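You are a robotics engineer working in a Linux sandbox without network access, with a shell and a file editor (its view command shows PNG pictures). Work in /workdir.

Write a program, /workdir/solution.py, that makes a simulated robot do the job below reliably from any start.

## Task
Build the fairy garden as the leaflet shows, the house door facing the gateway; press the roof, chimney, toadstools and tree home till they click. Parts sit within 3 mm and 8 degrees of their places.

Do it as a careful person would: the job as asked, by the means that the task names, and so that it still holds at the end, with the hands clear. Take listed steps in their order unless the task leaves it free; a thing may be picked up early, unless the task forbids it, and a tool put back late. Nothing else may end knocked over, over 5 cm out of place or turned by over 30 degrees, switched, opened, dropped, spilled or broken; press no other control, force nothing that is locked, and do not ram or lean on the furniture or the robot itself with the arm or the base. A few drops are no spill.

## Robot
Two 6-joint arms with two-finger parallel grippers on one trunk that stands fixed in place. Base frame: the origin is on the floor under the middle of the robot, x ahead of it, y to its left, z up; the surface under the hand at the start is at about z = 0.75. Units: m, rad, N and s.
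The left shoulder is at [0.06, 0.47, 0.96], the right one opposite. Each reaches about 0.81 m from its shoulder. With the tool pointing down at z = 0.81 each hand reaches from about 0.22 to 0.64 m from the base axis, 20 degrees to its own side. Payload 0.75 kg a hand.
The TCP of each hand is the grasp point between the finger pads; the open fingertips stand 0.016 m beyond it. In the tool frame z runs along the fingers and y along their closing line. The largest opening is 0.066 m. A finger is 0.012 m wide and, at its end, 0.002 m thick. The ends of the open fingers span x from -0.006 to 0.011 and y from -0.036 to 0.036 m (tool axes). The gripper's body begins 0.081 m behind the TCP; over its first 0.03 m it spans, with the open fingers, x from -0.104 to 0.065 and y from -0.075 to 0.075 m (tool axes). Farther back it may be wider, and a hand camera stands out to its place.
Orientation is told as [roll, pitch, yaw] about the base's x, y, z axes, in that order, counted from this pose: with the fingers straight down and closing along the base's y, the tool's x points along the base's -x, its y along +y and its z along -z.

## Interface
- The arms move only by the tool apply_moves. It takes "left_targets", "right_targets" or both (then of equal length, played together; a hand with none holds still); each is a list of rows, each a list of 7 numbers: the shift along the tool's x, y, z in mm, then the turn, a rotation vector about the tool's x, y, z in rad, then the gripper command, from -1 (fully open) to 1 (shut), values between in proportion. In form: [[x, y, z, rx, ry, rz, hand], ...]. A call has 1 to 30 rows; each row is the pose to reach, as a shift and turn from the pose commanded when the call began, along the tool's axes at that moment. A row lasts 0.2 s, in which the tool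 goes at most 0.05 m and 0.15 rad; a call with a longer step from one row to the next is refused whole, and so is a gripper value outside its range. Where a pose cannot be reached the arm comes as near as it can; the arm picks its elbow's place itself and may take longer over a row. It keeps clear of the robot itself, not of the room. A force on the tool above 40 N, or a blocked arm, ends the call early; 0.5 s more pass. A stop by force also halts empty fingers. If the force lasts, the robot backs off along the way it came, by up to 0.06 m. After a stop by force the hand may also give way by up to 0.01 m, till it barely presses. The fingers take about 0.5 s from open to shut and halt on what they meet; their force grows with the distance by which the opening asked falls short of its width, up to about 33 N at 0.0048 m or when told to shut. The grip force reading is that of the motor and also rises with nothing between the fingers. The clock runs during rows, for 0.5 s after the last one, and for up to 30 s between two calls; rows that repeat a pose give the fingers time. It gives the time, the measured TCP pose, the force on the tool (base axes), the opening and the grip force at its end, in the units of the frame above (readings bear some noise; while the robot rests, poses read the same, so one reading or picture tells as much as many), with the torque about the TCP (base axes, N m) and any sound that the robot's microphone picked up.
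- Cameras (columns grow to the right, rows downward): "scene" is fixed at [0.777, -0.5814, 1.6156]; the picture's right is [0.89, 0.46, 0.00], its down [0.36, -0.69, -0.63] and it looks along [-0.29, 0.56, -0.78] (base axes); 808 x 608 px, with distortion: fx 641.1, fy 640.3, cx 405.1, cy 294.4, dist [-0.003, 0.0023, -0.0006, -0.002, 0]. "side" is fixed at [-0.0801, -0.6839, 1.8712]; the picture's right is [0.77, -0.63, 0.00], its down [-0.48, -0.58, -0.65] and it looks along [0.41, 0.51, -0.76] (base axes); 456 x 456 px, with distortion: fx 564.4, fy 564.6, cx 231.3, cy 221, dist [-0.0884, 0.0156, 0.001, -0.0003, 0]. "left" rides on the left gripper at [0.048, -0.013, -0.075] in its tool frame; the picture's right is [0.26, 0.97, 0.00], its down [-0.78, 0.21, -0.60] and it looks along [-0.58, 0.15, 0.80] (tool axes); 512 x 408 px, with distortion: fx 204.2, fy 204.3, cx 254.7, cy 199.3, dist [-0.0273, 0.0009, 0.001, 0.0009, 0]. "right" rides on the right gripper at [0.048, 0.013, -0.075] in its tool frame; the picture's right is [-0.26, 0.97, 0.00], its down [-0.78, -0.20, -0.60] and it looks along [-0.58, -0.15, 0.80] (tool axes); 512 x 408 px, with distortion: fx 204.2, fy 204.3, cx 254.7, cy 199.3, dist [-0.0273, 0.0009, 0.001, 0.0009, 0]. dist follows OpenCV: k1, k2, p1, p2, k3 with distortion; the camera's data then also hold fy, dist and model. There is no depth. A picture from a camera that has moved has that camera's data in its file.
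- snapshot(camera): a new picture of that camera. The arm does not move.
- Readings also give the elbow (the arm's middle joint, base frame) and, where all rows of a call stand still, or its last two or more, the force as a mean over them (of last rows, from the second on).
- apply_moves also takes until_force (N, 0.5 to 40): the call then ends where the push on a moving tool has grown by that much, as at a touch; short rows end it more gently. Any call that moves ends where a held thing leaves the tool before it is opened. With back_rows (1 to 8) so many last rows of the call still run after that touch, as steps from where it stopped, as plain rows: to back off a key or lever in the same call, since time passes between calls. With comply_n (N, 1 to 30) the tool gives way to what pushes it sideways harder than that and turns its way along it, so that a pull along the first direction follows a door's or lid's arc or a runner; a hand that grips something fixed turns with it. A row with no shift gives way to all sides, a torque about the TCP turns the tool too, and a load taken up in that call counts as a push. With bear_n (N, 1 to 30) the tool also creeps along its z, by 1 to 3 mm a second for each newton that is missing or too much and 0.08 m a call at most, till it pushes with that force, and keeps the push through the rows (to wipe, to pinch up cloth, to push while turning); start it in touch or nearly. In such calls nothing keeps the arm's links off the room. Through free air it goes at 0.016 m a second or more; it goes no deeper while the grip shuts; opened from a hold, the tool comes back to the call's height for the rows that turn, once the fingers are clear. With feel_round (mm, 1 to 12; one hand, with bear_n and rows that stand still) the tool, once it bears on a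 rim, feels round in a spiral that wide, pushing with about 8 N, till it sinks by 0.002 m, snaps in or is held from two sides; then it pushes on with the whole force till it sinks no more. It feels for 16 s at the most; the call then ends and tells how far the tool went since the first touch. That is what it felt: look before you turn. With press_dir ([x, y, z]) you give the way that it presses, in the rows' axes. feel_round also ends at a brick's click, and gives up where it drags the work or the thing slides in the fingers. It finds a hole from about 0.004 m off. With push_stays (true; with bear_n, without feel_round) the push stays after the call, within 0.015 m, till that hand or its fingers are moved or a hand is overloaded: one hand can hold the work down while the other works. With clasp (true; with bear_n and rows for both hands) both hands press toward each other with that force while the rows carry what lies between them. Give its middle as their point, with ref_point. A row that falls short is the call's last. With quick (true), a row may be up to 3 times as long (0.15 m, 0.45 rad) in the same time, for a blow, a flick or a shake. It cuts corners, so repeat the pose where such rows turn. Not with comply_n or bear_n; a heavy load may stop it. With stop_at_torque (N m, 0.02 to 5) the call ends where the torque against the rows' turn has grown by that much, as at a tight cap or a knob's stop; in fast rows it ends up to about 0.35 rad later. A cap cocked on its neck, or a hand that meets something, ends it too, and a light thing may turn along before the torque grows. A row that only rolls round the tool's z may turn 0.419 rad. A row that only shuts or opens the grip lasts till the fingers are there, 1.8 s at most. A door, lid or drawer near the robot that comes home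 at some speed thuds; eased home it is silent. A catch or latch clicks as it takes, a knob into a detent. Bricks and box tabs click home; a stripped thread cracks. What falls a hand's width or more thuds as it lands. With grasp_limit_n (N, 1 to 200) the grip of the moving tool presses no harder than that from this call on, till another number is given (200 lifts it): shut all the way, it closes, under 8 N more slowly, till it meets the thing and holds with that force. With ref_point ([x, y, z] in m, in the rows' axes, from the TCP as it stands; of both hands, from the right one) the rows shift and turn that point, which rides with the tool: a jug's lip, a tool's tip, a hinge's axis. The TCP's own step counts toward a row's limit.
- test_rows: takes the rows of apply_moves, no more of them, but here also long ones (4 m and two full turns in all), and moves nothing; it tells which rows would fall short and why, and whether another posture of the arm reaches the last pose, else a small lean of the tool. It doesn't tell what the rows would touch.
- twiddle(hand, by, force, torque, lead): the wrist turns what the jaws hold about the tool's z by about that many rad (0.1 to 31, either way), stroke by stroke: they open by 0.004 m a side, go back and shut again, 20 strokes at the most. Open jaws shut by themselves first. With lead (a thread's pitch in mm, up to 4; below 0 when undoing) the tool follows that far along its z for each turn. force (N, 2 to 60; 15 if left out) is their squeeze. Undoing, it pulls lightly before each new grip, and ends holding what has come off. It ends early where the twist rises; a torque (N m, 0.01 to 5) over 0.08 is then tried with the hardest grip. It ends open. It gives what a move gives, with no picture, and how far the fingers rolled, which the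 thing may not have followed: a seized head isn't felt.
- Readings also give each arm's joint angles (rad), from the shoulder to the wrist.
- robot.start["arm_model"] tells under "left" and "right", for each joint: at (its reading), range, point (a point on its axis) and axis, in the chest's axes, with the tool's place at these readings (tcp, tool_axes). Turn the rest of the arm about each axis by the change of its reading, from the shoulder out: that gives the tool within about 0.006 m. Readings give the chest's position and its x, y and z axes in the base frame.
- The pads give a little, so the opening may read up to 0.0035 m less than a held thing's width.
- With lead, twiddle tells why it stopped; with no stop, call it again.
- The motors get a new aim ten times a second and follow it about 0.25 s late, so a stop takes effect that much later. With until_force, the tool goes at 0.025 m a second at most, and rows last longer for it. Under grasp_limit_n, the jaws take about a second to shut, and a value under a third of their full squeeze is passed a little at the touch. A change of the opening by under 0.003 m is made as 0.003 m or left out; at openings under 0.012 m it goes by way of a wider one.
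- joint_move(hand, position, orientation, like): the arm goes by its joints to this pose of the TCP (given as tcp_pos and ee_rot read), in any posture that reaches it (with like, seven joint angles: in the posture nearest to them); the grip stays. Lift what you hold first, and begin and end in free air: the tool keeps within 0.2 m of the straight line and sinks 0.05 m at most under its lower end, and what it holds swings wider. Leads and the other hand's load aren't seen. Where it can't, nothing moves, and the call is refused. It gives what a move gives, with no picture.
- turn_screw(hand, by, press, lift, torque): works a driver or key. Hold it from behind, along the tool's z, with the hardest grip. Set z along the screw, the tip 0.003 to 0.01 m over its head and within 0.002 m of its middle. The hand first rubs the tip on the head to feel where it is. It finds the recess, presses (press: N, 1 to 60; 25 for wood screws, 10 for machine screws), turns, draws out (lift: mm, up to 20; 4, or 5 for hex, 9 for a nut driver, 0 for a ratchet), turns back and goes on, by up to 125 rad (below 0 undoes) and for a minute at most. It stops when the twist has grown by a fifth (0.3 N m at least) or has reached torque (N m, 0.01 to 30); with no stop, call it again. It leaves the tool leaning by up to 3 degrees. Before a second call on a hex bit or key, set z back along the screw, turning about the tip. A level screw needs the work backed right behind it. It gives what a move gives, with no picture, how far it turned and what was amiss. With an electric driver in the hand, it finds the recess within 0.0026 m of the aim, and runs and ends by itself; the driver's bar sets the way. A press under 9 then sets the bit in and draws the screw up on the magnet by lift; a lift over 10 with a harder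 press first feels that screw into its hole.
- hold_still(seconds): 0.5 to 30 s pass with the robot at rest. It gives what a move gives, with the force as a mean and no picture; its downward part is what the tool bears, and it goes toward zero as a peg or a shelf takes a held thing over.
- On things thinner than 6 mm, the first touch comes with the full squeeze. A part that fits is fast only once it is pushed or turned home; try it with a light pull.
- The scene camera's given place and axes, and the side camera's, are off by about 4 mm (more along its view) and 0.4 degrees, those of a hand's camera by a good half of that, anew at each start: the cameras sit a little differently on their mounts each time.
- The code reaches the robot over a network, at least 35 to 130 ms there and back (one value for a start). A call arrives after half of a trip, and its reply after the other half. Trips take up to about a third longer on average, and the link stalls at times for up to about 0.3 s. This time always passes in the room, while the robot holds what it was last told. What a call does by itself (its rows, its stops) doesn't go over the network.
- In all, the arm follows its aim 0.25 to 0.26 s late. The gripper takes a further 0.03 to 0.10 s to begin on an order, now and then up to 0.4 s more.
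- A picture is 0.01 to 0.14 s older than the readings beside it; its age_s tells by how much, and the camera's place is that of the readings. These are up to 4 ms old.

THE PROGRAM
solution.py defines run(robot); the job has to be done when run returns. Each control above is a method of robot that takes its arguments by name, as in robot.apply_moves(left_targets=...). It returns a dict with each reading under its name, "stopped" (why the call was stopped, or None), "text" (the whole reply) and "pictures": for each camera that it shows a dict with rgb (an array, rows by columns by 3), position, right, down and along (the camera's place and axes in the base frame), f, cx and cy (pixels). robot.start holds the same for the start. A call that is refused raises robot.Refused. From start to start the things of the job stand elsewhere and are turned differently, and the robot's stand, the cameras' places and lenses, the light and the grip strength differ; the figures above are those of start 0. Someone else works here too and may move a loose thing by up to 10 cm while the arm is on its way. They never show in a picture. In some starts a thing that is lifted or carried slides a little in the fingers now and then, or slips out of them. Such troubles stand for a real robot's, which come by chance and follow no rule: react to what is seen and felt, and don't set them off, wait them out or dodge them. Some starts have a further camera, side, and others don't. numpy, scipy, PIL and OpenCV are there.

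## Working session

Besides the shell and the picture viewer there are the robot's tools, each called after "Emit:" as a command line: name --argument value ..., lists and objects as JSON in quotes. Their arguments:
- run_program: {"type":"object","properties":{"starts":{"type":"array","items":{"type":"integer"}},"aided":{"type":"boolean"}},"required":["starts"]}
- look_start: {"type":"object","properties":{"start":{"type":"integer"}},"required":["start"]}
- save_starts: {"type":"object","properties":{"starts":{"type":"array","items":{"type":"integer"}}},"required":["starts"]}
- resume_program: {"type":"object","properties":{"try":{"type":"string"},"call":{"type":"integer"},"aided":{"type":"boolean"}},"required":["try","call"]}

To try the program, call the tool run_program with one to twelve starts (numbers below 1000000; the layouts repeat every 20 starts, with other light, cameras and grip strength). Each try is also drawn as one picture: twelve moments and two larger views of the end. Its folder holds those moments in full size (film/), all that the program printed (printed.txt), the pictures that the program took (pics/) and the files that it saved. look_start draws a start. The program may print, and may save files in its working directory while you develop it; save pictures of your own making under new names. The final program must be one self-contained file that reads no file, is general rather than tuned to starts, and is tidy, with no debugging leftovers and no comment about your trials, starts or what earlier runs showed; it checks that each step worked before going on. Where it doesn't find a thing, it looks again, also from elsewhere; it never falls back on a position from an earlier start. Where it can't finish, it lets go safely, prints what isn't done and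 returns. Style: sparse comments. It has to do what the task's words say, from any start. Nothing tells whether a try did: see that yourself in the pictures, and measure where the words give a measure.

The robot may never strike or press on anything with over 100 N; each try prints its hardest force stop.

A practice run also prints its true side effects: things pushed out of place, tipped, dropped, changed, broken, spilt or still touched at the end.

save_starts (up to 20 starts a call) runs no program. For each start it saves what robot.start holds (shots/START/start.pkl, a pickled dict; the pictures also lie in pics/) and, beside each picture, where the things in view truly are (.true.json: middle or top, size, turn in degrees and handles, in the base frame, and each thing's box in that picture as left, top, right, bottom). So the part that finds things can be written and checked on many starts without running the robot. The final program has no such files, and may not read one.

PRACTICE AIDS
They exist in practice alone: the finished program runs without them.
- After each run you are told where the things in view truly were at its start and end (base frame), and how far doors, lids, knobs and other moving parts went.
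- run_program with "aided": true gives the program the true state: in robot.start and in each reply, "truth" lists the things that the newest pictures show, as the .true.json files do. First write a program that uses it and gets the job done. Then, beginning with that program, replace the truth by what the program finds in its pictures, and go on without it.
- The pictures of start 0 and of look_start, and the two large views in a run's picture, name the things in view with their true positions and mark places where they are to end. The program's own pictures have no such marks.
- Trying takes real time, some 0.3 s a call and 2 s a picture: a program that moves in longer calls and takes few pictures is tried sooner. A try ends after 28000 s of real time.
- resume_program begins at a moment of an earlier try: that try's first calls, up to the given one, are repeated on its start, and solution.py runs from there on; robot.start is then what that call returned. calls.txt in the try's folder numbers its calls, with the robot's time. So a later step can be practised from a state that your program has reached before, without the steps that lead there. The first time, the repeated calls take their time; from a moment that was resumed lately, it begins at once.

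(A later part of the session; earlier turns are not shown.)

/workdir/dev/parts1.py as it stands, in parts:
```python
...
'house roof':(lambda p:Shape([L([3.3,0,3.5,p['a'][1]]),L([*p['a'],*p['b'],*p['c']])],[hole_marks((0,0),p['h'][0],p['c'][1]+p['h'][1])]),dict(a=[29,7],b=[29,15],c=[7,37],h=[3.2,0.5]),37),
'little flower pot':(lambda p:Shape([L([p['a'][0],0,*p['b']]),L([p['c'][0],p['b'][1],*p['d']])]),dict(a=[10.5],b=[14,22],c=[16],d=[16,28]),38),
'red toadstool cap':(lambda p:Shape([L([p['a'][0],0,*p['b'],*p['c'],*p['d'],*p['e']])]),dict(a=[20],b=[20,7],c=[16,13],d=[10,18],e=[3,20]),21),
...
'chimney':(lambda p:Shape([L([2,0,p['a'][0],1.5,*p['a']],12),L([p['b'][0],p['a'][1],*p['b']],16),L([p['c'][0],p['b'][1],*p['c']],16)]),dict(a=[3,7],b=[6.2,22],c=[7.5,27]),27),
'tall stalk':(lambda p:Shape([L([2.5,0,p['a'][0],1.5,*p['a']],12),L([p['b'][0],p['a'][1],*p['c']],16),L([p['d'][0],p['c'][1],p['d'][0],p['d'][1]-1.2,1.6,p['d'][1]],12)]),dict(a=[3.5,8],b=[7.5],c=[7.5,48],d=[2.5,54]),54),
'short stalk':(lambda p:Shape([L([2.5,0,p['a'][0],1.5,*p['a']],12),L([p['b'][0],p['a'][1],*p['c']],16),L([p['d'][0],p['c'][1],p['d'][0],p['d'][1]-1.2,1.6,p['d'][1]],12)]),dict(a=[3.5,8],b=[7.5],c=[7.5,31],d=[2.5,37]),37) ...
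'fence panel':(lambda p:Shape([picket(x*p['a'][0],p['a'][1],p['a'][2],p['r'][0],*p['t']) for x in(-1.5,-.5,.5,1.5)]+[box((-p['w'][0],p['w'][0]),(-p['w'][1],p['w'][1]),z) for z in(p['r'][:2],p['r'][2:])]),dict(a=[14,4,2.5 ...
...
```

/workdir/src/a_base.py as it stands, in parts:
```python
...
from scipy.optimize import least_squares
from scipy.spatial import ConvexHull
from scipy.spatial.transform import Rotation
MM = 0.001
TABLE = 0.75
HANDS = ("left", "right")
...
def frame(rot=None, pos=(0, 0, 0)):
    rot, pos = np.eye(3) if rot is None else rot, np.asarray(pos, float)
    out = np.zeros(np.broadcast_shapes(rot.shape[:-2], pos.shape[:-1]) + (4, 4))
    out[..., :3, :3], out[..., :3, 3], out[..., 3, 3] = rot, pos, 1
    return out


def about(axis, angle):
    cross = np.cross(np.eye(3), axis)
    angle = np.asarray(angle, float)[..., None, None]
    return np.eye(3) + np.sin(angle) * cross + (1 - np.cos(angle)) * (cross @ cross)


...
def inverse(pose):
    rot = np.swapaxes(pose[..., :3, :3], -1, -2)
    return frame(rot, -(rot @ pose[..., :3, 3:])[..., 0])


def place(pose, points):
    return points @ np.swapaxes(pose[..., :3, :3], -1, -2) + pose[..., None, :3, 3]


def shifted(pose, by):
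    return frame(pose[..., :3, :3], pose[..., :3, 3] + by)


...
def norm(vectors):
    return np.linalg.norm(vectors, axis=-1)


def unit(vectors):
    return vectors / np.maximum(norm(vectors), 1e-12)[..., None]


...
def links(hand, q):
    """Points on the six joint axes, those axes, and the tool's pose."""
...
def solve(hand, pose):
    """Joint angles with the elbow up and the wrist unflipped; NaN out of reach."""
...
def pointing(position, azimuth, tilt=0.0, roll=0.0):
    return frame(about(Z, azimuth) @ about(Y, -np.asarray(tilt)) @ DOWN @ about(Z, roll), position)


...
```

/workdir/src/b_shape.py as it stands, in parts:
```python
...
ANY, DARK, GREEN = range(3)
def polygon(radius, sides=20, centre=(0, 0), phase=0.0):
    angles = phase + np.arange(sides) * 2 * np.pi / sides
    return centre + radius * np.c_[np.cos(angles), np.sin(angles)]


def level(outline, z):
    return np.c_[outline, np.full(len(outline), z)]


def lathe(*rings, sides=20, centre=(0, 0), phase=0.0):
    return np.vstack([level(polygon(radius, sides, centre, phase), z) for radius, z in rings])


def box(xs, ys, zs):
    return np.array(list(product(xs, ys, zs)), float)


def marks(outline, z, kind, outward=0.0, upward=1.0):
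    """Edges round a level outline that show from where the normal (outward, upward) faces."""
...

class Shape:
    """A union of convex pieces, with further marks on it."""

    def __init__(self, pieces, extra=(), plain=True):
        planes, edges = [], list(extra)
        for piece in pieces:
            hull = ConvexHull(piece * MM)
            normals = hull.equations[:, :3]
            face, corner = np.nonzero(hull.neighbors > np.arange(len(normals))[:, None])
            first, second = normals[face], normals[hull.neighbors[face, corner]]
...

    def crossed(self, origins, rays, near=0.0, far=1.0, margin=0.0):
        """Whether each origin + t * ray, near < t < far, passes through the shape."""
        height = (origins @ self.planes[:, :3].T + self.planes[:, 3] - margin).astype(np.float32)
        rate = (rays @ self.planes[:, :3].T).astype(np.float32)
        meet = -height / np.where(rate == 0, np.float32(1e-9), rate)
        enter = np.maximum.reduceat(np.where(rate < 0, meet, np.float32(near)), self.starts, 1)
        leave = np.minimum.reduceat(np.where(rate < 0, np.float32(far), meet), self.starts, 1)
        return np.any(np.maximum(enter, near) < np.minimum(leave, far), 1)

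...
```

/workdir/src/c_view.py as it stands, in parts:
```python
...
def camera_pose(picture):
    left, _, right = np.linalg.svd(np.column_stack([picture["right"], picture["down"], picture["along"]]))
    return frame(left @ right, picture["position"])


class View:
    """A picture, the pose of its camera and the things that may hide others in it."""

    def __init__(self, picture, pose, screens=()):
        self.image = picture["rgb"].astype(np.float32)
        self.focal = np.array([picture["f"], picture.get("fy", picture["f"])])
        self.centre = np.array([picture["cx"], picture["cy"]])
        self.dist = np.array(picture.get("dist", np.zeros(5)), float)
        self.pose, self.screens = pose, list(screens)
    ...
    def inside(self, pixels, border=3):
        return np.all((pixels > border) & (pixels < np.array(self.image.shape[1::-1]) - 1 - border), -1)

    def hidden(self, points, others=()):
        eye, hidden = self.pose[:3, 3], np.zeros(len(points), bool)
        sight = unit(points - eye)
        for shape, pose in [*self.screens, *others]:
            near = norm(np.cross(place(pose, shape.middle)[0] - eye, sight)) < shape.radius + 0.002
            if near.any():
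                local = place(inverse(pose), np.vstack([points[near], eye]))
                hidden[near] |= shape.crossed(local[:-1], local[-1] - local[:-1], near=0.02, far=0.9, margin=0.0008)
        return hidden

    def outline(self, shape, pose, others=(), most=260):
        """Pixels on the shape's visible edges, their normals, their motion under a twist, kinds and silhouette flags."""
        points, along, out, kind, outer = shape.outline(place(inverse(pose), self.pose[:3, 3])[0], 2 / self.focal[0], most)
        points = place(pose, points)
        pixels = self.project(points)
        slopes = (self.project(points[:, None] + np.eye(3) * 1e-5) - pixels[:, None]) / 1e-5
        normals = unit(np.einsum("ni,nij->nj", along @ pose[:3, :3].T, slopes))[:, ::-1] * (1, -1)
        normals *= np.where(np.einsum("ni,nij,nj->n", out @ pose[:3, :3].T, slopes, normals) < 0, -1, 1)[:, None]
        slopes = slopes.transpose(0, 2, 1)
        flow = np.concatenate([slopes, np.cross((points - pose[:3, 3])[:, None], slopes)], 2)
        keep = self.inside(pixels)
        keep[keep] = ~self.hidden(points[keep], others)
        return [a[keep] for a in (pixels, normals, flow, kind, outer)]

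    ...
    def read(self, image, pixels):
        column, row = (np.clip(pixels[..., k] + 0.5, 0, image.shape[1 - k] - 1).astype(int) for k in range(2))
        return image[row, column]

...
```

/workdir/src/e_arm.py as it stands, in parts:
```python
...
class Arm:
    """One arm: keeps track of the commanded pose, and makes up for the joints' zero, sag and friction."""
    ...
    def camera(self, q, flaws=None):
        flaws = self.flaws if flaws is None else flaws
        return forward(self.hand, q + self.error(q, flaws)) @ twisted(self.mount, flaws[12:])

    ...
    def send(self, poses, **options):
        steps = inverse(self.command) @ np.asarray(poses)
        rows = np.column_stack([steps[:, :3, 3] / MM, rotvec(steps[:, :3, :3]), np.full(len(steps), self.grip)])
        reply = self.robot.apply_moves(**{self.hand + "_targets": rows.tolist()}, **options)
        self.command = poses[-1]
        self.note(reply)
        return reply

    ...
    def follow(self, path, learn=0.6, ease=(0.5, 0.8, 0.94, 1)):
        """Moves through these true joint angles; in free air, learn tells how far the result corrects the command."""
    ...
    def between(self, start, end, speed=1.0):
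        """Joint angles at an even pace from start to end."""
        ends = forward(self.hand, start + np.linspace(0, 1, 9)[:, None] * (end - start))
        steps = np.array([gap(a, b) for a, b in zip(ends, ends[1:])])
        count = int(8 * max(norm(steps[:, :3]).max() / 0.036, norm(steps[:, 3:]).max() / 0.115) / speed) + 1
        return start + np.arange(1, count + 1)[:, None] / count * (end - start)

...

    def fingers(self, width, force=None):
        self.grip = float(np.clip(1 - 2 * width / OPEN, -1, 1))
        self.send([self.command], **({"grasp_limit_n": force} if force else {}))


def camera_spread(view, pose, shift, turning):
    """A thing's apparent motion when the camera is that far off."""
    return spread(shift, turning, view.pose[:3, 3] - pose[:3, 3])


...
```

```bash
cd /workdir/src; python - <<'E'
s=open('b_shape.py').read()
s=s.replace('''class Shape:
''','''def painted(points, normals):
    """Edges round a dark patch; its points run anticlockwise as seen from outside."""
    start = points * MM
    end = np.roll(start, -1, 0)
    return np.column_stack([start, end, normals, normals, unit(np.cross(end - start, normals)),
                            np.ones(len(end)), np.full(len(end), DARK)])


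def slab(lower, upper, step):
    """Points over the faces of a block between two level rectangles (xs, ys, z)."""
    corners = np.array([box(xs, ys, [z]) for xs, ys, z in (lower, upper)]).reshape(2, 2, 2, 3)
    counts = [int(np.abs(np.diff(corners, axis=k)).max() / step) + 2 for k in range(3)]
    shares = np.array([s for s in product(*(np.linspace(0, 1, n) for n in counts)) if 0 in s or 1 in s])
    return np.einsum("ni,nj,nk,ijkl->nl", *(np.c_[1 - s, s] for s in shares.T), corners)


class Shape:
''')
s=s.replace('''    def crossed(self''','''    def depth(self, points):
        """How far each point lies inside."""
        return -np.maximum.reduceat(points @ self.planes[:, :3].T + self.planes[:, 3], self.starts, -1).min(-1)

    def crossed(self''')
open('b_shape.py','w').write(s)
E
cat > d_kit.py <<'E'


# ---------------------------------------------------------------- the gripper (mm, tool axes)

TIP, PAD, OPEN = 15 * MM, 2.5 * MM, 66 * MM
# sections of a finger, with y counted from its pad
FINGER_CUTS = [((-3, 8.5), (0.3, 2), 15), ((-9.5, 13), (1.8, 14.5), -10), ((-21, 26), (3.6, 26), -48), ((-22, 26), (4, 29), -72)]
BODY_BOXES = [((-30, 28), (-75, 75), (-102, -72)), ((28, 63), (-24, 24), (-100, -72)), ((-116, -60), (-25, 25), (-137, -93)),
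              ((-60, -30), (-20, 20), (-135, -108)), ((-32, 32), (-32, 32), (-215, -100))]
FINGER = Shape([np.vstack([box(xs, ys, [z]) for xs, ys, z in FINGER_CUTS])], plain=False, extra=[np.zeros((0, 17))])
BODY = Shape([box(*sides) for sides in BODY_BOXES])


def gripper_points():
    """Points over the gripper, the body's with some slack, and which way each moves as the fingers open."""
    finger = np.vstack([slab(*FINGER_CUTS[k:k + 2], step) for k, step in enumerate((7, 14, 22))])
    roomy = [np.add(sides, (-3, 3)) for sides in BODY_BOXES]
    body = np.vstack([slab((xs, ys, zs[0]), (xs, ys, zs[1]), 22) for xs, ys, zs in roomy])
    sides = np.repeat([0.5, -0.5, 0], [len(finger), len(finger), len(body)])
    return np.vstack([finger, finger * (1, -1, 1), body]) * MM, np.outer(sides, Y)


SKIN, SKIN_SIDE = gripper_points()


def skin(opening):
    return SKIN + SKIN_SIDE * np.asarray(opening)[..., None, None]


# ---------------------------------------------------------------- the kit (mm; the saucer's frame is on the table)

LAWN, CHAMFER = 30, 1.5
PEG_HOLES = {"tall stalk": (42, 70), "short stalk": (82, 32), "tree": (-86, 12)}
SOCKETS = {"house": polygon(32.6, 32, (-25, 58)), "round stone": polygon(12.6, 20, (-25, 2)),
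           "square stone": polygon(16.45, 4, (-22, -34), np.pi / 4), "flower pot": polygon(11.75, 20, (45, -27)),
           "three-sided stone": polygon(17.7, 3, (0, -66), np.pi / 2)}
FENCE_PLACES = [frame(about(Z, a + np.pi / 2), about(Z, a) @ X * 101 * MM) for a in np.radians([-48, -13, -138])]
GATE_PLACE = frame(pos=(2 * MM, -97 * MM, 0))


def hole_marks(centre, radius, top):
    return np.vstack([marks(polygon(radius, 12, centre), top - CHAMFER, DARK, -1, 1),
                      marks(polygon(radius + CHAMFER, 12, centre), top, DARK, 1, -1)])


def saucer_shape():
    posts = [place(pose, np.outer((-half, half), X * MM))[:, :2] / MM
             for pose, half in [*product(FENCE_PLACES, [18]), (GATE_PLACE, 25)]]
    return Shape([lathe((104, 0), (126, 24), (126, LAWN - 2))], plain=False, extra=[
        *(hole_marks(centre, 3.8, LAWN) for centre in PEG_HOLES.values()),
        *(hole_marks(centre, 2.85, LAWN) for centre in np.vstack(posts)),
        *(marks(outline, LAWN - CHAMFER, DARK, -1, -0.3) for outline in SOCKETS.values()),
        marks(polygon(120, 96), LAWN, GREEN, -1, 0), marks(polygon(119.6, 96), 34.4, GREEN, 1, 0)])


def house_wall(degrees, z):
    """Points on the house's wall, counted round from the door, and the wall's normals."""
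    out = about(Z, np.radians(degrees)) @ -Y
    return out * np.interp(z, (14.7, 52), (27.8, 19.8))[:, None] + np.outer(z, Z), out + 0.2 * Z


def house_shape():
    door = np.array([(-19, 15), (19, 15), (19, 37), (16, 40), (8, 41), (-8, 41), (-16, 40), (-19, 37)])
    windows = [polygon(1, 10) * (13.5, 5.5) + (side * 62.5, 34) for side in (-1, 1)]
    return Shape([lathe((32, 0), (32, 11.5), (31, 14.6), sides=32), lathe((27.8, 14.6), (19.8, 52), (18.8, 54), sides=32)],
                 [marks(polygon(3.55, 14), 54, DARK), painted(*house_wall(*door.T))[1:],
                  *(painted(*house_wall(*window.T)) for window in windows)])


def peg(radius, length, centre=(0, 0)):
    return lathe((radius - 0.9, 0), (radius, 1.3), (radius, length), sides=12, centre=centre)


def stalk_shape(top):
    return Shape([peg(3.4, 8.5), lathe((7.4, 8.5), (7.4, top)), lathe((2.4, top), (2.4, top + 4.5), (1.6, top + 5.7), sides=12)])


def fence_shape():
    pickets = [np.vstack([box((x - 3.9, x + 3.9), (-2.25, 2.25), (7.5, 32.5)), box([x], (-2.25, 2.25), [36.3])])
               for x in (-20.4, -6.8, 6.8, 20.4)]
    return Shape([*pickets, *(box((-24.8, 24.8), (-2.9, 2.9), zs) for zs in ((7.5, 12), (25.5, 27.5))),
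                  peg(2.4, 7.5, (-18, 0)), peg(2.4, 7.5, (18, 0))])


def gateway_shape():
    return Shape([box((-33.7, 33.7), (-3.9, 3.9), (58.8, 72)), peg(2.4, 8.3, (-25, 0)), peg(2.4, 8.3, (25, 0)),
                  *(box((x - 3.9, x + 3.9), (-3.5, 3.5), (8.3, 58.8)) for x in (-25, 25))])


def pinch(height, width, bites, yaw=0.0, side=0.0, tilts=range(-125, 126, 5)):
    """Grasps that close level across an upright part: tool pose, width, bite."""
    centre = frame(about(Z, np.radians(yaw)), np.array([0, side, height]) * MM)
    return [(centre @ pointing(np.zeros(3), 0, np.radians(tilt)) @ frame(pos=(-PAD, 0, bite * MM - TIP)), width * MM, bite)
            for tilt, bite in product(tilts, bites)]


def lengthwise(length, bite):
    return [(frame(about(X, side * np.pi / 2), Z * length * MM / 2) @ tool, width, bite - 20)
            for side in (-1, 1) for tool, width, _ in pinch(0, length, [bite], tilts=[0])]


class Kind:
    """A sort of part. Its grasps repeat turns times round its axis; if even, those turns leave it the same."""

    def __init__(self, shape, grasps, rests, turns=24, even=True):
        self.shape, self.rests, self.even = shape, rests, even
        self.turns = frame(about(Z, np.arange(turns) * 2 * np.pi / turns))
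        self.round, self.offered = even and turns > 4, grasps

    @cached_property
    def grasps(self):
        """Tool poses (turn, variant), widths, and costs; none that would press another spot of the part."""
        def fits(tool, width, _):
            points = place(tool, skin(width + 4 * MM))
            return np.all(self.shape.depth(points[norm(points - self.shape.middle) < self.shape.radius]) < 0)

        tools, widths, bites = map(np.array, zip(*(grasp for grasp in self.offered if fits(*grasp))))
        return self.turns[:, None] @ tools, widths, 0.08 * (bites.max() - bites)


def stone(outline, grasps, turns):
    return Kind(Shape([np.vstack([level(outline, 0), level(outline, 15.5)])]), grasps, [0, 90], turns)


SAUCER = saucer_shape()
ROUND_STONE = stone(polygon(12, 24), pinch(13, 24, (2, 4)), 24)
SQUARE_STONE = stone(polygon(15.5, 4, phase=np.pi / 4), pinch(13, 22, (2, 4)), 4)
THREE_STONE = stone(polygon(16.4, 3, phase=np.pi / 2), pinch(13, 24.6, (2, 4), 0, 4.1) + pinch(13, 24.6, (2, 4), 180, 4.1), 3)
HOUSE = Kind(house_shape(), pinch(40, 46, (6,)), [0], 36, even=False)
ROOF = Kind(Shape([peg(3.4, 7), lathe((28.7, 7), (29, 15.6), (8, 36.7), sides=28)], [marks(polygon(3, 12), 36.7, DARK)]),
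            pinch(11.5, 58, (4, 6)), [0, 21])
CHIMNEY = Kind(Shape([peg(2.4, 7.8), lathe((5.9, 7.8), (5.9, 21.7)), lathe((7.4, 21.7), (7.4, 26.7))]),
               pinch(24, 14.8, (3, 5)) + lengthwise(26.7, 4), [84, 180])
TALL_STALK, SHORT_STALK = (
    Kind(stalk_shape(top), pinch(top - 8, 14.8, (3, 5)) + pinch(top * 0.6, 14.8, (3, 5)) + lengthwise(top + 5.7, 4.5), [90])
    for top in (48.8, 30.8))
RED_CAP = Kind(Shape([lathe((19.8, 0), (20, 7), (17, 13.2), (10.7, 17.6), (3, 20), sides=24)]), pinch(4, 40, (2, 3)), [0, 180])
ORANGE_CAP = Kind(Shape([lathe((14.8, 0), (14.8, 6.8), (12.3, 11), (8.1, 14.8), (2.3, 16.2))]), pinch(4, 29.6, (2, 3)), [0, 180])
POT = Kind(Shape([lathe((9.2, 0), (14.5, 20.8)), lathe((16, 20.8), (15.6, 27.2))]), pinch(24, 32, (5, 8)), [0, 104])
TREE = Kind(Shape([peg(3.4, 8.5), lathe((6.4, 8.5), (5.7, 57)),
                   lathe(*((18.8 * np.sin(a), 73.2 - 18.2 * np.cos(a)) for a in np.linspace(0.3, np.pi - 0.3, 7)), sides=14)]),
            [grasp for height in (24, 32, 40) for grasp in pinch(height, 12, (4, 6))], [80])
FENCE = Kind(fence_shape(), pinch(27, 5.6, (5, 8)), [0], 2)
GATEWAY = Kind(gateway_shape(), pinch(65, 7.8, (5, 8)), [0], 2, even=False)


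def seat(x, y, z, yaw=0.0):
    return frame(about(Z, yaw), np.array([x, y, z]) * MM)


def socket(name, yaw=0.0):
    return seat(*SOCKETS[name].mean(0), LAWN - 7.5, yaw)


# the leaflet's steps: name, kind, what it sits on, its place there, how deep it goes in (mm), whether it clicks
STEPS = [("round stone", ROUND_STONE, "saucer", socket("round stone"), 7.5, False),
         ("square stone", SQUARE_STONE, "saucer", socket("square stone"), 7.5, False),
         ("three-sided stone", THREE_STONE, "saucer", socket("three-sided stone"), 7.5, False),
         ("house", HOUSE, "saucer", socket("house", np.radians(4)), 7.5, False),
         ("roof", ROOF, "house", seat(0, 0, 47), 7, True),
         ("chimney", CHIMNEY, "roof", seat(0, 0, 29), 7.8, True),
         ("tall stalk", TALL_STALK, "saucer", seat(*PEG_HOLES["tall stalk"], LAWN - 8.5), 8.5, True),
         ("short stalk", SHORT_STALK, "saucer", seat(*PEG_HOLES["short stalk"], LAWN - 8.5), 8.5, True),
         ("red cap", RED_CAP, "tall stalk", seat(0, 0, 48.8), 5.7, True),
         ("orange cap", ORANGE_CAP, "short stalk", seat(0, 0, 30.8), 5.7, True),
         ("flower pot", POT, "saucer", socket("flower pot"), 7.5, False),
         ("tree", TREE, "saucer", seat(*PEG_HOLES["tree"], LAWN - 8.5), 8.5, True),
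         *((f"fence {k + 1}", FENCE, "saucer", spot @ seat(0, 0, LAWN - 7.5), 7.5, False) for k, spot in enumerate(FENCE_PLACES)),
         ("gateway", GATEWAY, "saucer", GATE_PLACE @ seat(0, 0, LAWN - 8.3), 8.3, False)]
E
sed -i '/^OPEN = 0.066$/d' e_arm.py
cd ../dev; python - <<'E'
import time; t=time.time()
from src import *
print(time.time()-t,len(SKIN))
for n,k,*_ in STEPS:
    t=time.time(); G,w,c=k.grasps; tl=np.degrees(np.arctan2(G[0,:,0,2],-G[0,:,2,2])); print(n,G.shape,len(k.offered),tl.min().round(),tl.max().round(),round(time.time()-t,2))
G,w,c=TREE.grasps
for g in G[0]: print(int(round(np.degrees(np.arctan2(g[0,2],-g[2,2])))),round(place(g,np.array([PAD,0,0.01]))[0,2]*1000),end='; ')
E
```

```text
0.640594482421875 656
round stone (24, 102, 4, 4) 102 -125.0 125.0 0.0
square stone (4, 102, 4, 4) 102 -125.0 125.0 0.01
three-sided stone (3, 204, 4, 4) 204 -125.0 125.0 0.01
house (36, 51, 4, 4) 51 -125.0 125.0 0.0
roof (24, 102, 4, 4) 102 -125.0 125.0 0.0
chimney (24, 104, 4, 4) 104 -125.0 125.0 0.0
tall stalk (24, 206, 4, 4) 206 -125.0 125.0 0.01
short stalk (24, 206, 4, 4) 206 -125.0 125.0 0.01
red cap (24, 102, 4, 4) 102 -125.0 125.0 0.0
orange cap (24, 102, 4, 4) 102 -125.0 125.0 0.0
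flower pot (24, 102, 4, 4) 102 -125.0 125.0 0.0
tree (24, 194, 4, 4) 306 -125.0 125.0 0.03
fence 1 (2, 102, 4, 4) 102 -125.0 125.0 0.01
fence 2 (2, 102, 4, 4) 102 -125.0 125.0 0.0
fence 3 (2, 102, 4, 4) 102 -125.0 125.0 0.0
gateway (2, 102, 4, 4) 102 -125.0 125.0 0.01
-125 23; -125 25; -120 24; -120 24; -115 24; -115 24; -110 24; -110 24; -105 24; -105 24; -100 24; -100 24; -95 24; -95 24; -90 24; -90 24; -85 24; -85 24; -80 24; -80 24; -75 24; -75 24; -70 24; -70 24; -65 24; -65 24; -60 24; -60 24; -55 25; -55 23; -50 25; -50 23; -45 25; -45 23; -40 25; 40 25; 45 25; 45 23; 50 25; 50 23; 55 25; 55 23; 60 24; 60 24; 65 24; 65 24; 70 24; 70 24; 75 24; 75 24; 80 24; 80 24; 85 24; 85 24; 90 24; 90 24; 95 24; 95 24; 100 24; 100 24; 105 24; 105 24; 110 24; 110 24; 115 24; 115 24; 120 24; 120 24; 125 23; 125 25; -125 31; -125 33; -120 32; -120 32; -115 32; -115 32; -110 32; -110 32; -105 32; -105 32; -100 32; -100 32; -95 32; -95 32; -90 32; -90 32; -85 32; -85 32; -80 32; -80 32; -75 32; -75 32; -70 32; -70 32; -65 32; -65 32; -60 32; -60 32; -55 33; -55 31; -50 33; -50 31; -45 33; 50 33; 50 31; 55 33; 55 31; 60 32; 60 32; 65 32; 65 32; 70 32; 70 32; 75 32; 75 32; 80 32; 80 32; 85 32; 85 32; 90 32; 90 32; 95 32; 95 32; 100 32; 100 32; 105 32; 105 32; 110 32; 110 32; 115 32; 115 32; 120 32; 120 32; 125 31; 125 33; -125 39; -125 41; -120 40; -120 40; -115 40; -115 40; -110 40; -110 40; -105 40; -105 40; -100 40; -100 40; -95 40; -95 40; -90 40; -90 40; -85 40; -85 40; -80 40; -80 40; -75 40; -75 40; -70 40; -70 40; -65 40; -65 40; -60 40; -60 40; -55 41; -55 39; 55 41; 60 40; 60 40; 65 40; 65 40; 70 40; 70 40; 75 40; 75 40; 80 40; 80 40; 85 40; 85 40; 90 40; 90 40; 95 40; 95 40; 100 40; 100 40; 105 40; 105 40; 110 40; 110 40; 115 40; 115 40; 120 40; 120 40; 125 39; 125 41; 
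```

```bash
cd /workdir/src; df -h /workdir | tail -1; du -sh ../runs; ls ../runs/007_start0 ../runs/007_start0/pics | head -20; head -5 ../runs/007_start0/calls.txt; cat > f_room.py <<'E'


# ---------------------------------------------------------------- planning

ORIGIN, CELLS, MARGINS = np.array([0.0, -0.85]), (1000, 1600), np.array([1, 4, 9])
FURNITURE = [box((0, 0.21), (-0.85, 0.75), [TABLE + 0.03]), box((0, 1), (0.6, 0.75), [2]), box((0.88, 1), (-0.85, 0.75), [2])]
# joint, sign, where it begins to be awkward, where it gives out
JOINT_LIMITS = np.array([(1, 1, 1.0, 1.17), (2, -1, -1.0, -0.52), (2, 1, 2.4, 2.75), (3, 1, 1.2, 2.4), (3, -1, 1.2, 2.4),
                         (4, -1, -0.75, -0.3), (4, 1, 1.95, 2.14), (5, 1, 1.7, 2.9), (5, -1, 1.7, 2.9)])
BLOCKED, BACK = 20.0, 0.04
PARKED = {hand: solve(hand, pointing([0.3, side * 0.36, 0.98], -side * 0.4, 0.1)) for hand, side in zip(HANDS, (1, -1))}


def strain(q):
    """How awkward a posture is; infinite where it can't be had."""
    joint, sign, soft, hard = JOINT_LIMITS.T
    share = np.nan_to_num((q[..., joint.astype(int)] * sign - soft) / (hard - soft), nan=2)
    return np.sum(np.where(share < 1, np.maximum(share, 0) ** 2, np.inf), -1)


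def bulk(hand, q, opening, load=np.zeros((0, 3)), every=1):
    """Points over the forearm, the gripper and its load."""
    points, _, tool = links(hand, q)
    spine = points[..., 2:3, :] + np.linspace(0, 1, 8)[:, None] * (points[..., 3:4, :] - points[..., 2:3, :])
    return np.concatenate([place(tool, np.vstack([skin(opening)[::every], load])),
                           *(spine + 0.033 * way for way in (X, -X, Y, -Y, -Z))], -2)


class Room:
    """Height maps in mm of convex solids, widened by each of the margins."""

    def __init__(self, solids):
        maps = [np.zeros(CELLS, np.uint8) for _ in MARGINS]
        for solid in sorted([*solids, *FURNITURE], key=lambda points: points[:, 2].max()):
            hull = cv2.convexHull(np.round((solid[:, :2] - ORIGIN) / MM).astype(np.int32)[:, ::-1].copy())
            top = int(np.clip(round((solid[:, 2].max() - TABLE) / MM), 0, 255))
            for heights, margin in zip(maps, MARGINS):
                cv2.fillConvexPoly(heights, hull, top)
                cv2.polylines(heights, [hull], True, top, int(2 * margin))
        self.maps = cv2.merge(maps)

    def sunk(self, points):
        """How many mm the points lie under the surface, for each margin."""
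        row, column = (np.clip((points[..., k] - ORIGIN[k]) / MM + 0.5, 0, CELLS[k] - 1).astype(int) for k in range(2))
        return self.maps[row, column] - ((points[..., 2:] - TABLE) / MM).astype(np.float32)

    def crowding(self, tools, openings):
        care = np.clip(-SKIN[:, 2:] / 0.04, 0, 1) * MARGINS
        tight, near, far = (self.sunk(place(tools, skin(openings))) + care.astype(np.float32)).max(-2).T
        return np.where(tight > 1, BLOCKED + tight, 0) + np.clip(near / 4, 0, 1) + 0.4 * np.clip(far / 4, 0, 1)


def opening_for(width):
    return np.minimum(width + 13 * MM, OPEN)


def backed(tools, by):
    return tools @ frame(pos=-by * Z)


def grasp_costs(hand, kind, pose, room):
    """For each grasp of a part at this pose, the cost of coming along the fingers and leaving upward, or the reverse."""
    grasps, widths, shallow = kind.grasps
    tools, costs = pose @ grasps, np.full(grasps.shape[:2], np.inf)
    turns, variants = np.nonzero((np.abs(tools[..., 2, 1]) < 0.12) & (tools[..., 2, 2] < -0.4))
    tools = tools[turns, variants]
    cost = np.max([strain(solve(hand, spot)) for spot in (tools, backed(tools, BACK), shifted(tools, 0.025 * Z))], 0)
    cost += 0.8 * np.arccos(np.clip(-tools[:, 2, 2], -1, 1)) ** 2 + shallow[variants] / 2
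    able = np.flatnonzero(cost < np.inf)
    for chunk in np.array_split(able, len(able) // 200 + 1) if len(able) else ():
        cost[chunk] += room.crowding(tools[chunk], opening_for(widths[variants[chunk]]))
    costs[turns, variants] = cost
    return costs


class Move:
    """The best way for a hand to take a part from one pose to another, given the grasps' costs at both."""

    def __init__(self, hand, kind, taking, leaving, goal):
        turns = np.broadcast_to(leaving.argmin(0) if kind.even else np.arange(len(taking))[:, None], taking.shape)
        total = taking + np.take_along_axis(leaving, turns, 0)
        best = np.unravel_index(total.argmin(), total.shape)
        self.hand, self.cost, self.grasp, self.width = hand, total[best], kind.grasps[0][best], kind.grasps[1][best[1]]
        self.goal = goal @ kind.turns[turns[best] - best[0]]


def raised(hand, q, by):
    """The tool that much higher, leaning outward as far as the reach demands."""
    _, axes, tool = links(hand, q)
    options = solve(hand, frame(about(axes[1], -np.arange(0, 0.7, 0.07)) @ tool[:3, :3], tool[:3, 3] + by * Z))
    able = options[strain(options) < max(1.5, strain(q) + 0.1)]
    return able[0] if len(able) else q - by / 0.5 * np.eye(6)[1]


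def route(arm, goal, room, neighbour, load):
    """Joint angles that lead up, across and down to the goal, as low as keeps clear of the room and the other arm."""
    hand, best = arm.hand, (np.inf, None)
    ends = np.array([arm.joints, goal])
    lowest = bulk(hand, ends, arm.width, load)[..., 2].min(-1) - TABLE
    for detour, height in product(([], [PARKED[hand]]), (0, 0.05, 0.075, 0.1, 0.13, 0.17, 0.22)):
        up, down = (raised(hand, q, height - low) if height > low + 0.005 else q for q, low in zip(ends, lowest))
        stops, legs, risk = [ends[0], up, *detour, down, goal], [], 0.0
        for k, (start, end) in enumerate(zip(stops, stops[1:])):
            if norm(end - start) > 1e-6:
                legs.append(arm.between(start, end))
                points = bulk(hand, np.linspace(start, end, 2 * len(legs[-1]) + 1)[1:], arm.width, load, 2)
                sunk = room.sunk(points).max(1)
                risk += np.clip(sunk[:, 2] + 15 if 0 < k < len(stops) - 2 else sunk[:, 0], 0, 20).sum()
                risk += np.sum(0.03 - np.minimum(neighbour.query(points[:, ::3], distance_upper_bound=0.03)[0].min(1), 0.03)) / MM
        path = np.vstack(legs or [goal])
        best = min(best, (risk + 0.3 * len(path), path), key=lambda option: option[0])
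        if risk == 0:
            break
    return best[1]
E
sed -i 's/from scipy.spatial import ConvexHull/from scipy.spatial import ConvexHull, cKDTree/' a_base.py
cat > h_job.py <<'E'


# ---------------------------------------------------------------- the job

class Thing:
    def __init__(self, name, shape, pose=None, kind=None):
        self.name, self.shape, self.pose, self.kind = name, shape, pose, kind
        self.holder, self.held, self.base, self.seat = None, None, None, None

    def solids(self):
        if self.shape is SAUCER:
            return [place(self.pose, lathe((127, LAWN), sides=32) * MM)]
        return [place(self.pose, piece) for piece in self.shape.pieces]

    @property
    def middle(self):
        return place(self.pose, self.shape.middle)[0]


class Hands:
    """Both arms among the things: looking, travelling, gripping."""

    def __init__(self, robot):
        self.robot = robot
        self.arms = {hand: Arm(robot, hand) for hand in HANDS}
        self.things = []

    def other(self, arm):
        return self.arms[HANDS[arm.hand == "left"]]

    def update(self):
        for thing in self.things:
            if thing.holder:
                thing.pose = thing.holder.pose @ thing.held
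            elif thing.base:
                thing.pose = thing.base.pose @ thing.seat

    def room(self, *without):
        return Room([solid for thing in self.things if thing.pose is not None and not thing.holder and thing not in without
                     for solid in thing.solids()])

    def others(self, *without):
        self.update()
        return [(thing.shape, thing.pose) for thing in self.things if thing.pose is not None and thing not in without]

    def load(self, arm):
        return np.vstack([np.zeros((0, 3))] + [place(thing.held, thing.shape.corners[::2])
                                               for thing in self.things if thing.holder is arm])

    def neighbour(self, arm):
        other = self.other(arm)
        return cKDTree(bulk(other.hand, other.joints, other.width, self.load(other)))

    def travel(self, arm, goal):
        if norm(goal - arm.joints) > 0.03:
            arm.follow(route(arm, goal, self.room(), self.neighbour(arm), self.load(arm)))

    def park(self, arm):
        self.travel(arm, PARKED[arm.hand])

    def look(self, arm):
        picture = self.robot.snapshot(camera=arm.hand)["pictures"][arm.hand]
        q = solve(arm.hand, camera_pose(picture) @ inverse(arm.mount))
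        view = View(picture, arm.camera(q), arm.screens()[:2] + self.other(arm).screens())
        view.readings = q
        return view

    def vantage(self, arm, points, distance, elevation, without=(), across=None):
        """Moves the hand's camera to where it sees the points well, if wanted across another line of sight."""
        azimuth, tilt, lean, away = np.array(list(product(np.arange(24) * np.pi / 12, np.arange(-0.3, 1.1, 0.22),
                                                          (0.1, 0.35, 0.65, 0.95), distance * np.array([1, 1.2, 1.5, 2])))).T
        tools = pointing(np.zeros(3), azimuth, tilt)
        rays = np.einsum("nij,nj->ni", tools[:, :3, :3], np.c_[-np.sin(lean), 0 * lean, np.cos(lean)])
        eyes = points.mean(0) - rays * away[:, None]
        tools = shifted(tools, eyes - tools[:, :3, :3] @ arm.mount[:3, 3])
        q = solve(arm.hand, tools)
        cost = (strain(q) + 3 * np.log(away / distance) + 4 * (np.arcsin(-rays[:, 2]) - elevation) ** 2 + 0.4 * (lean > 0.5)
                + 0.15 * np.nan_to_num(norm(q - arm.joints)))
        if across is not None:
            cost += 3 * (rays @ unit(across)) ** 2
        order = np.argsort(cost)[:min(400, np.isfinite(cost).sum())]
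        cloud = bulk(arm.hand, q[order], OPEN, every=5)
        clear = ((self.room().sunk(cloud)[..., 2].max(1) < -20)
                 & np.isinf(self.neighbour(arm).query(cloud, distance_upper_bound=0.04)[0].min(1)))
        best, screens = (np.inf, None), self.others(*without) + self.other(arm).screens()
        for k in order[clear][:60]:
            if cost[k] < best[0]:
                best = min(best, (cost[k] + 8 * screened(eyes[k], points, screens).mean(), k))
        if best[1] is not None:
            arm.open(OPEN)
            self.travel(arm, q[best[1]])
        return best[1] is not None
E
python - <<'E'
s=open('c_view.py').read()
a=s.index('    def hidden(self'); b=s.index('    def outline(self')
s=s[:a]+s[b:]
s=s.replace('~self.hidden(points[keep], others)','~screened(self.pose[:3, 3], points[keep], [*self.screens, *others])')
s=s.replace('''class View:''','''def screened(eye, points, screens):
    """Which points one of the placed shapes hides from the eye."""
    hidden, sight = np.zeros(len(points), bool), unit(points - eye)
    for shape, pose in screens:
        near = norm(np.cross(place(pose, shape.middle)[0] - eye, sight)) < shape.radius + 0.002
        if near.any():
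            local = place(inverse(pose), np.vstack([points[near], eye]))
            hidden[near] |= shape.crossed(local[:-1], local[-1] - local[:-1], near=0.02, far=0.9, margin=0.0008)
    return hidden


class View:''')
open('c_view.py','w').write(s)
s=open('e_arm.py').read()
a=s.index('    def fingers(self'); b=s.index('def camera_spread')
s=s[:a]+'''    def open(self, width):
        """Sets the opening that the next moves carry."""
        self.grip = float(np.clip(1 - 2 * width / OPEN, -1, 1))

    def fingers(self, width):
        self.open(width)
        self.send([self.command])

    def screens(self):
        pose = self.pose
        return [(FINGER, pose @ frame(np.diag([1.0, side, 1]), side * self.width / 2 * Y)) for side in (1, -1)] + [(BODY, pose)]


'''+s[b:]
open('e_arm.py','w').write(s)
E
```

```text
/dev/vda        252G  1.9G   80G   3% /
343M	../runs
../runs/007_start0:
calls.txt
extra.pkl
film
film.png
log.pkl
pics
printed.txt
solution.py

../runs/007_start0/pics:
000_left.json
000_left.png
000_right.json
000_right.png
000_scene.json
000_scene.png
000_side.json
000_side.png
004_scene.json
1 2.2 s apply_moves
2 5.2 s apply_moves
3 5.2 s snapshot
4 8.9 s apply_moves
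5 8.9 s snapshot
```

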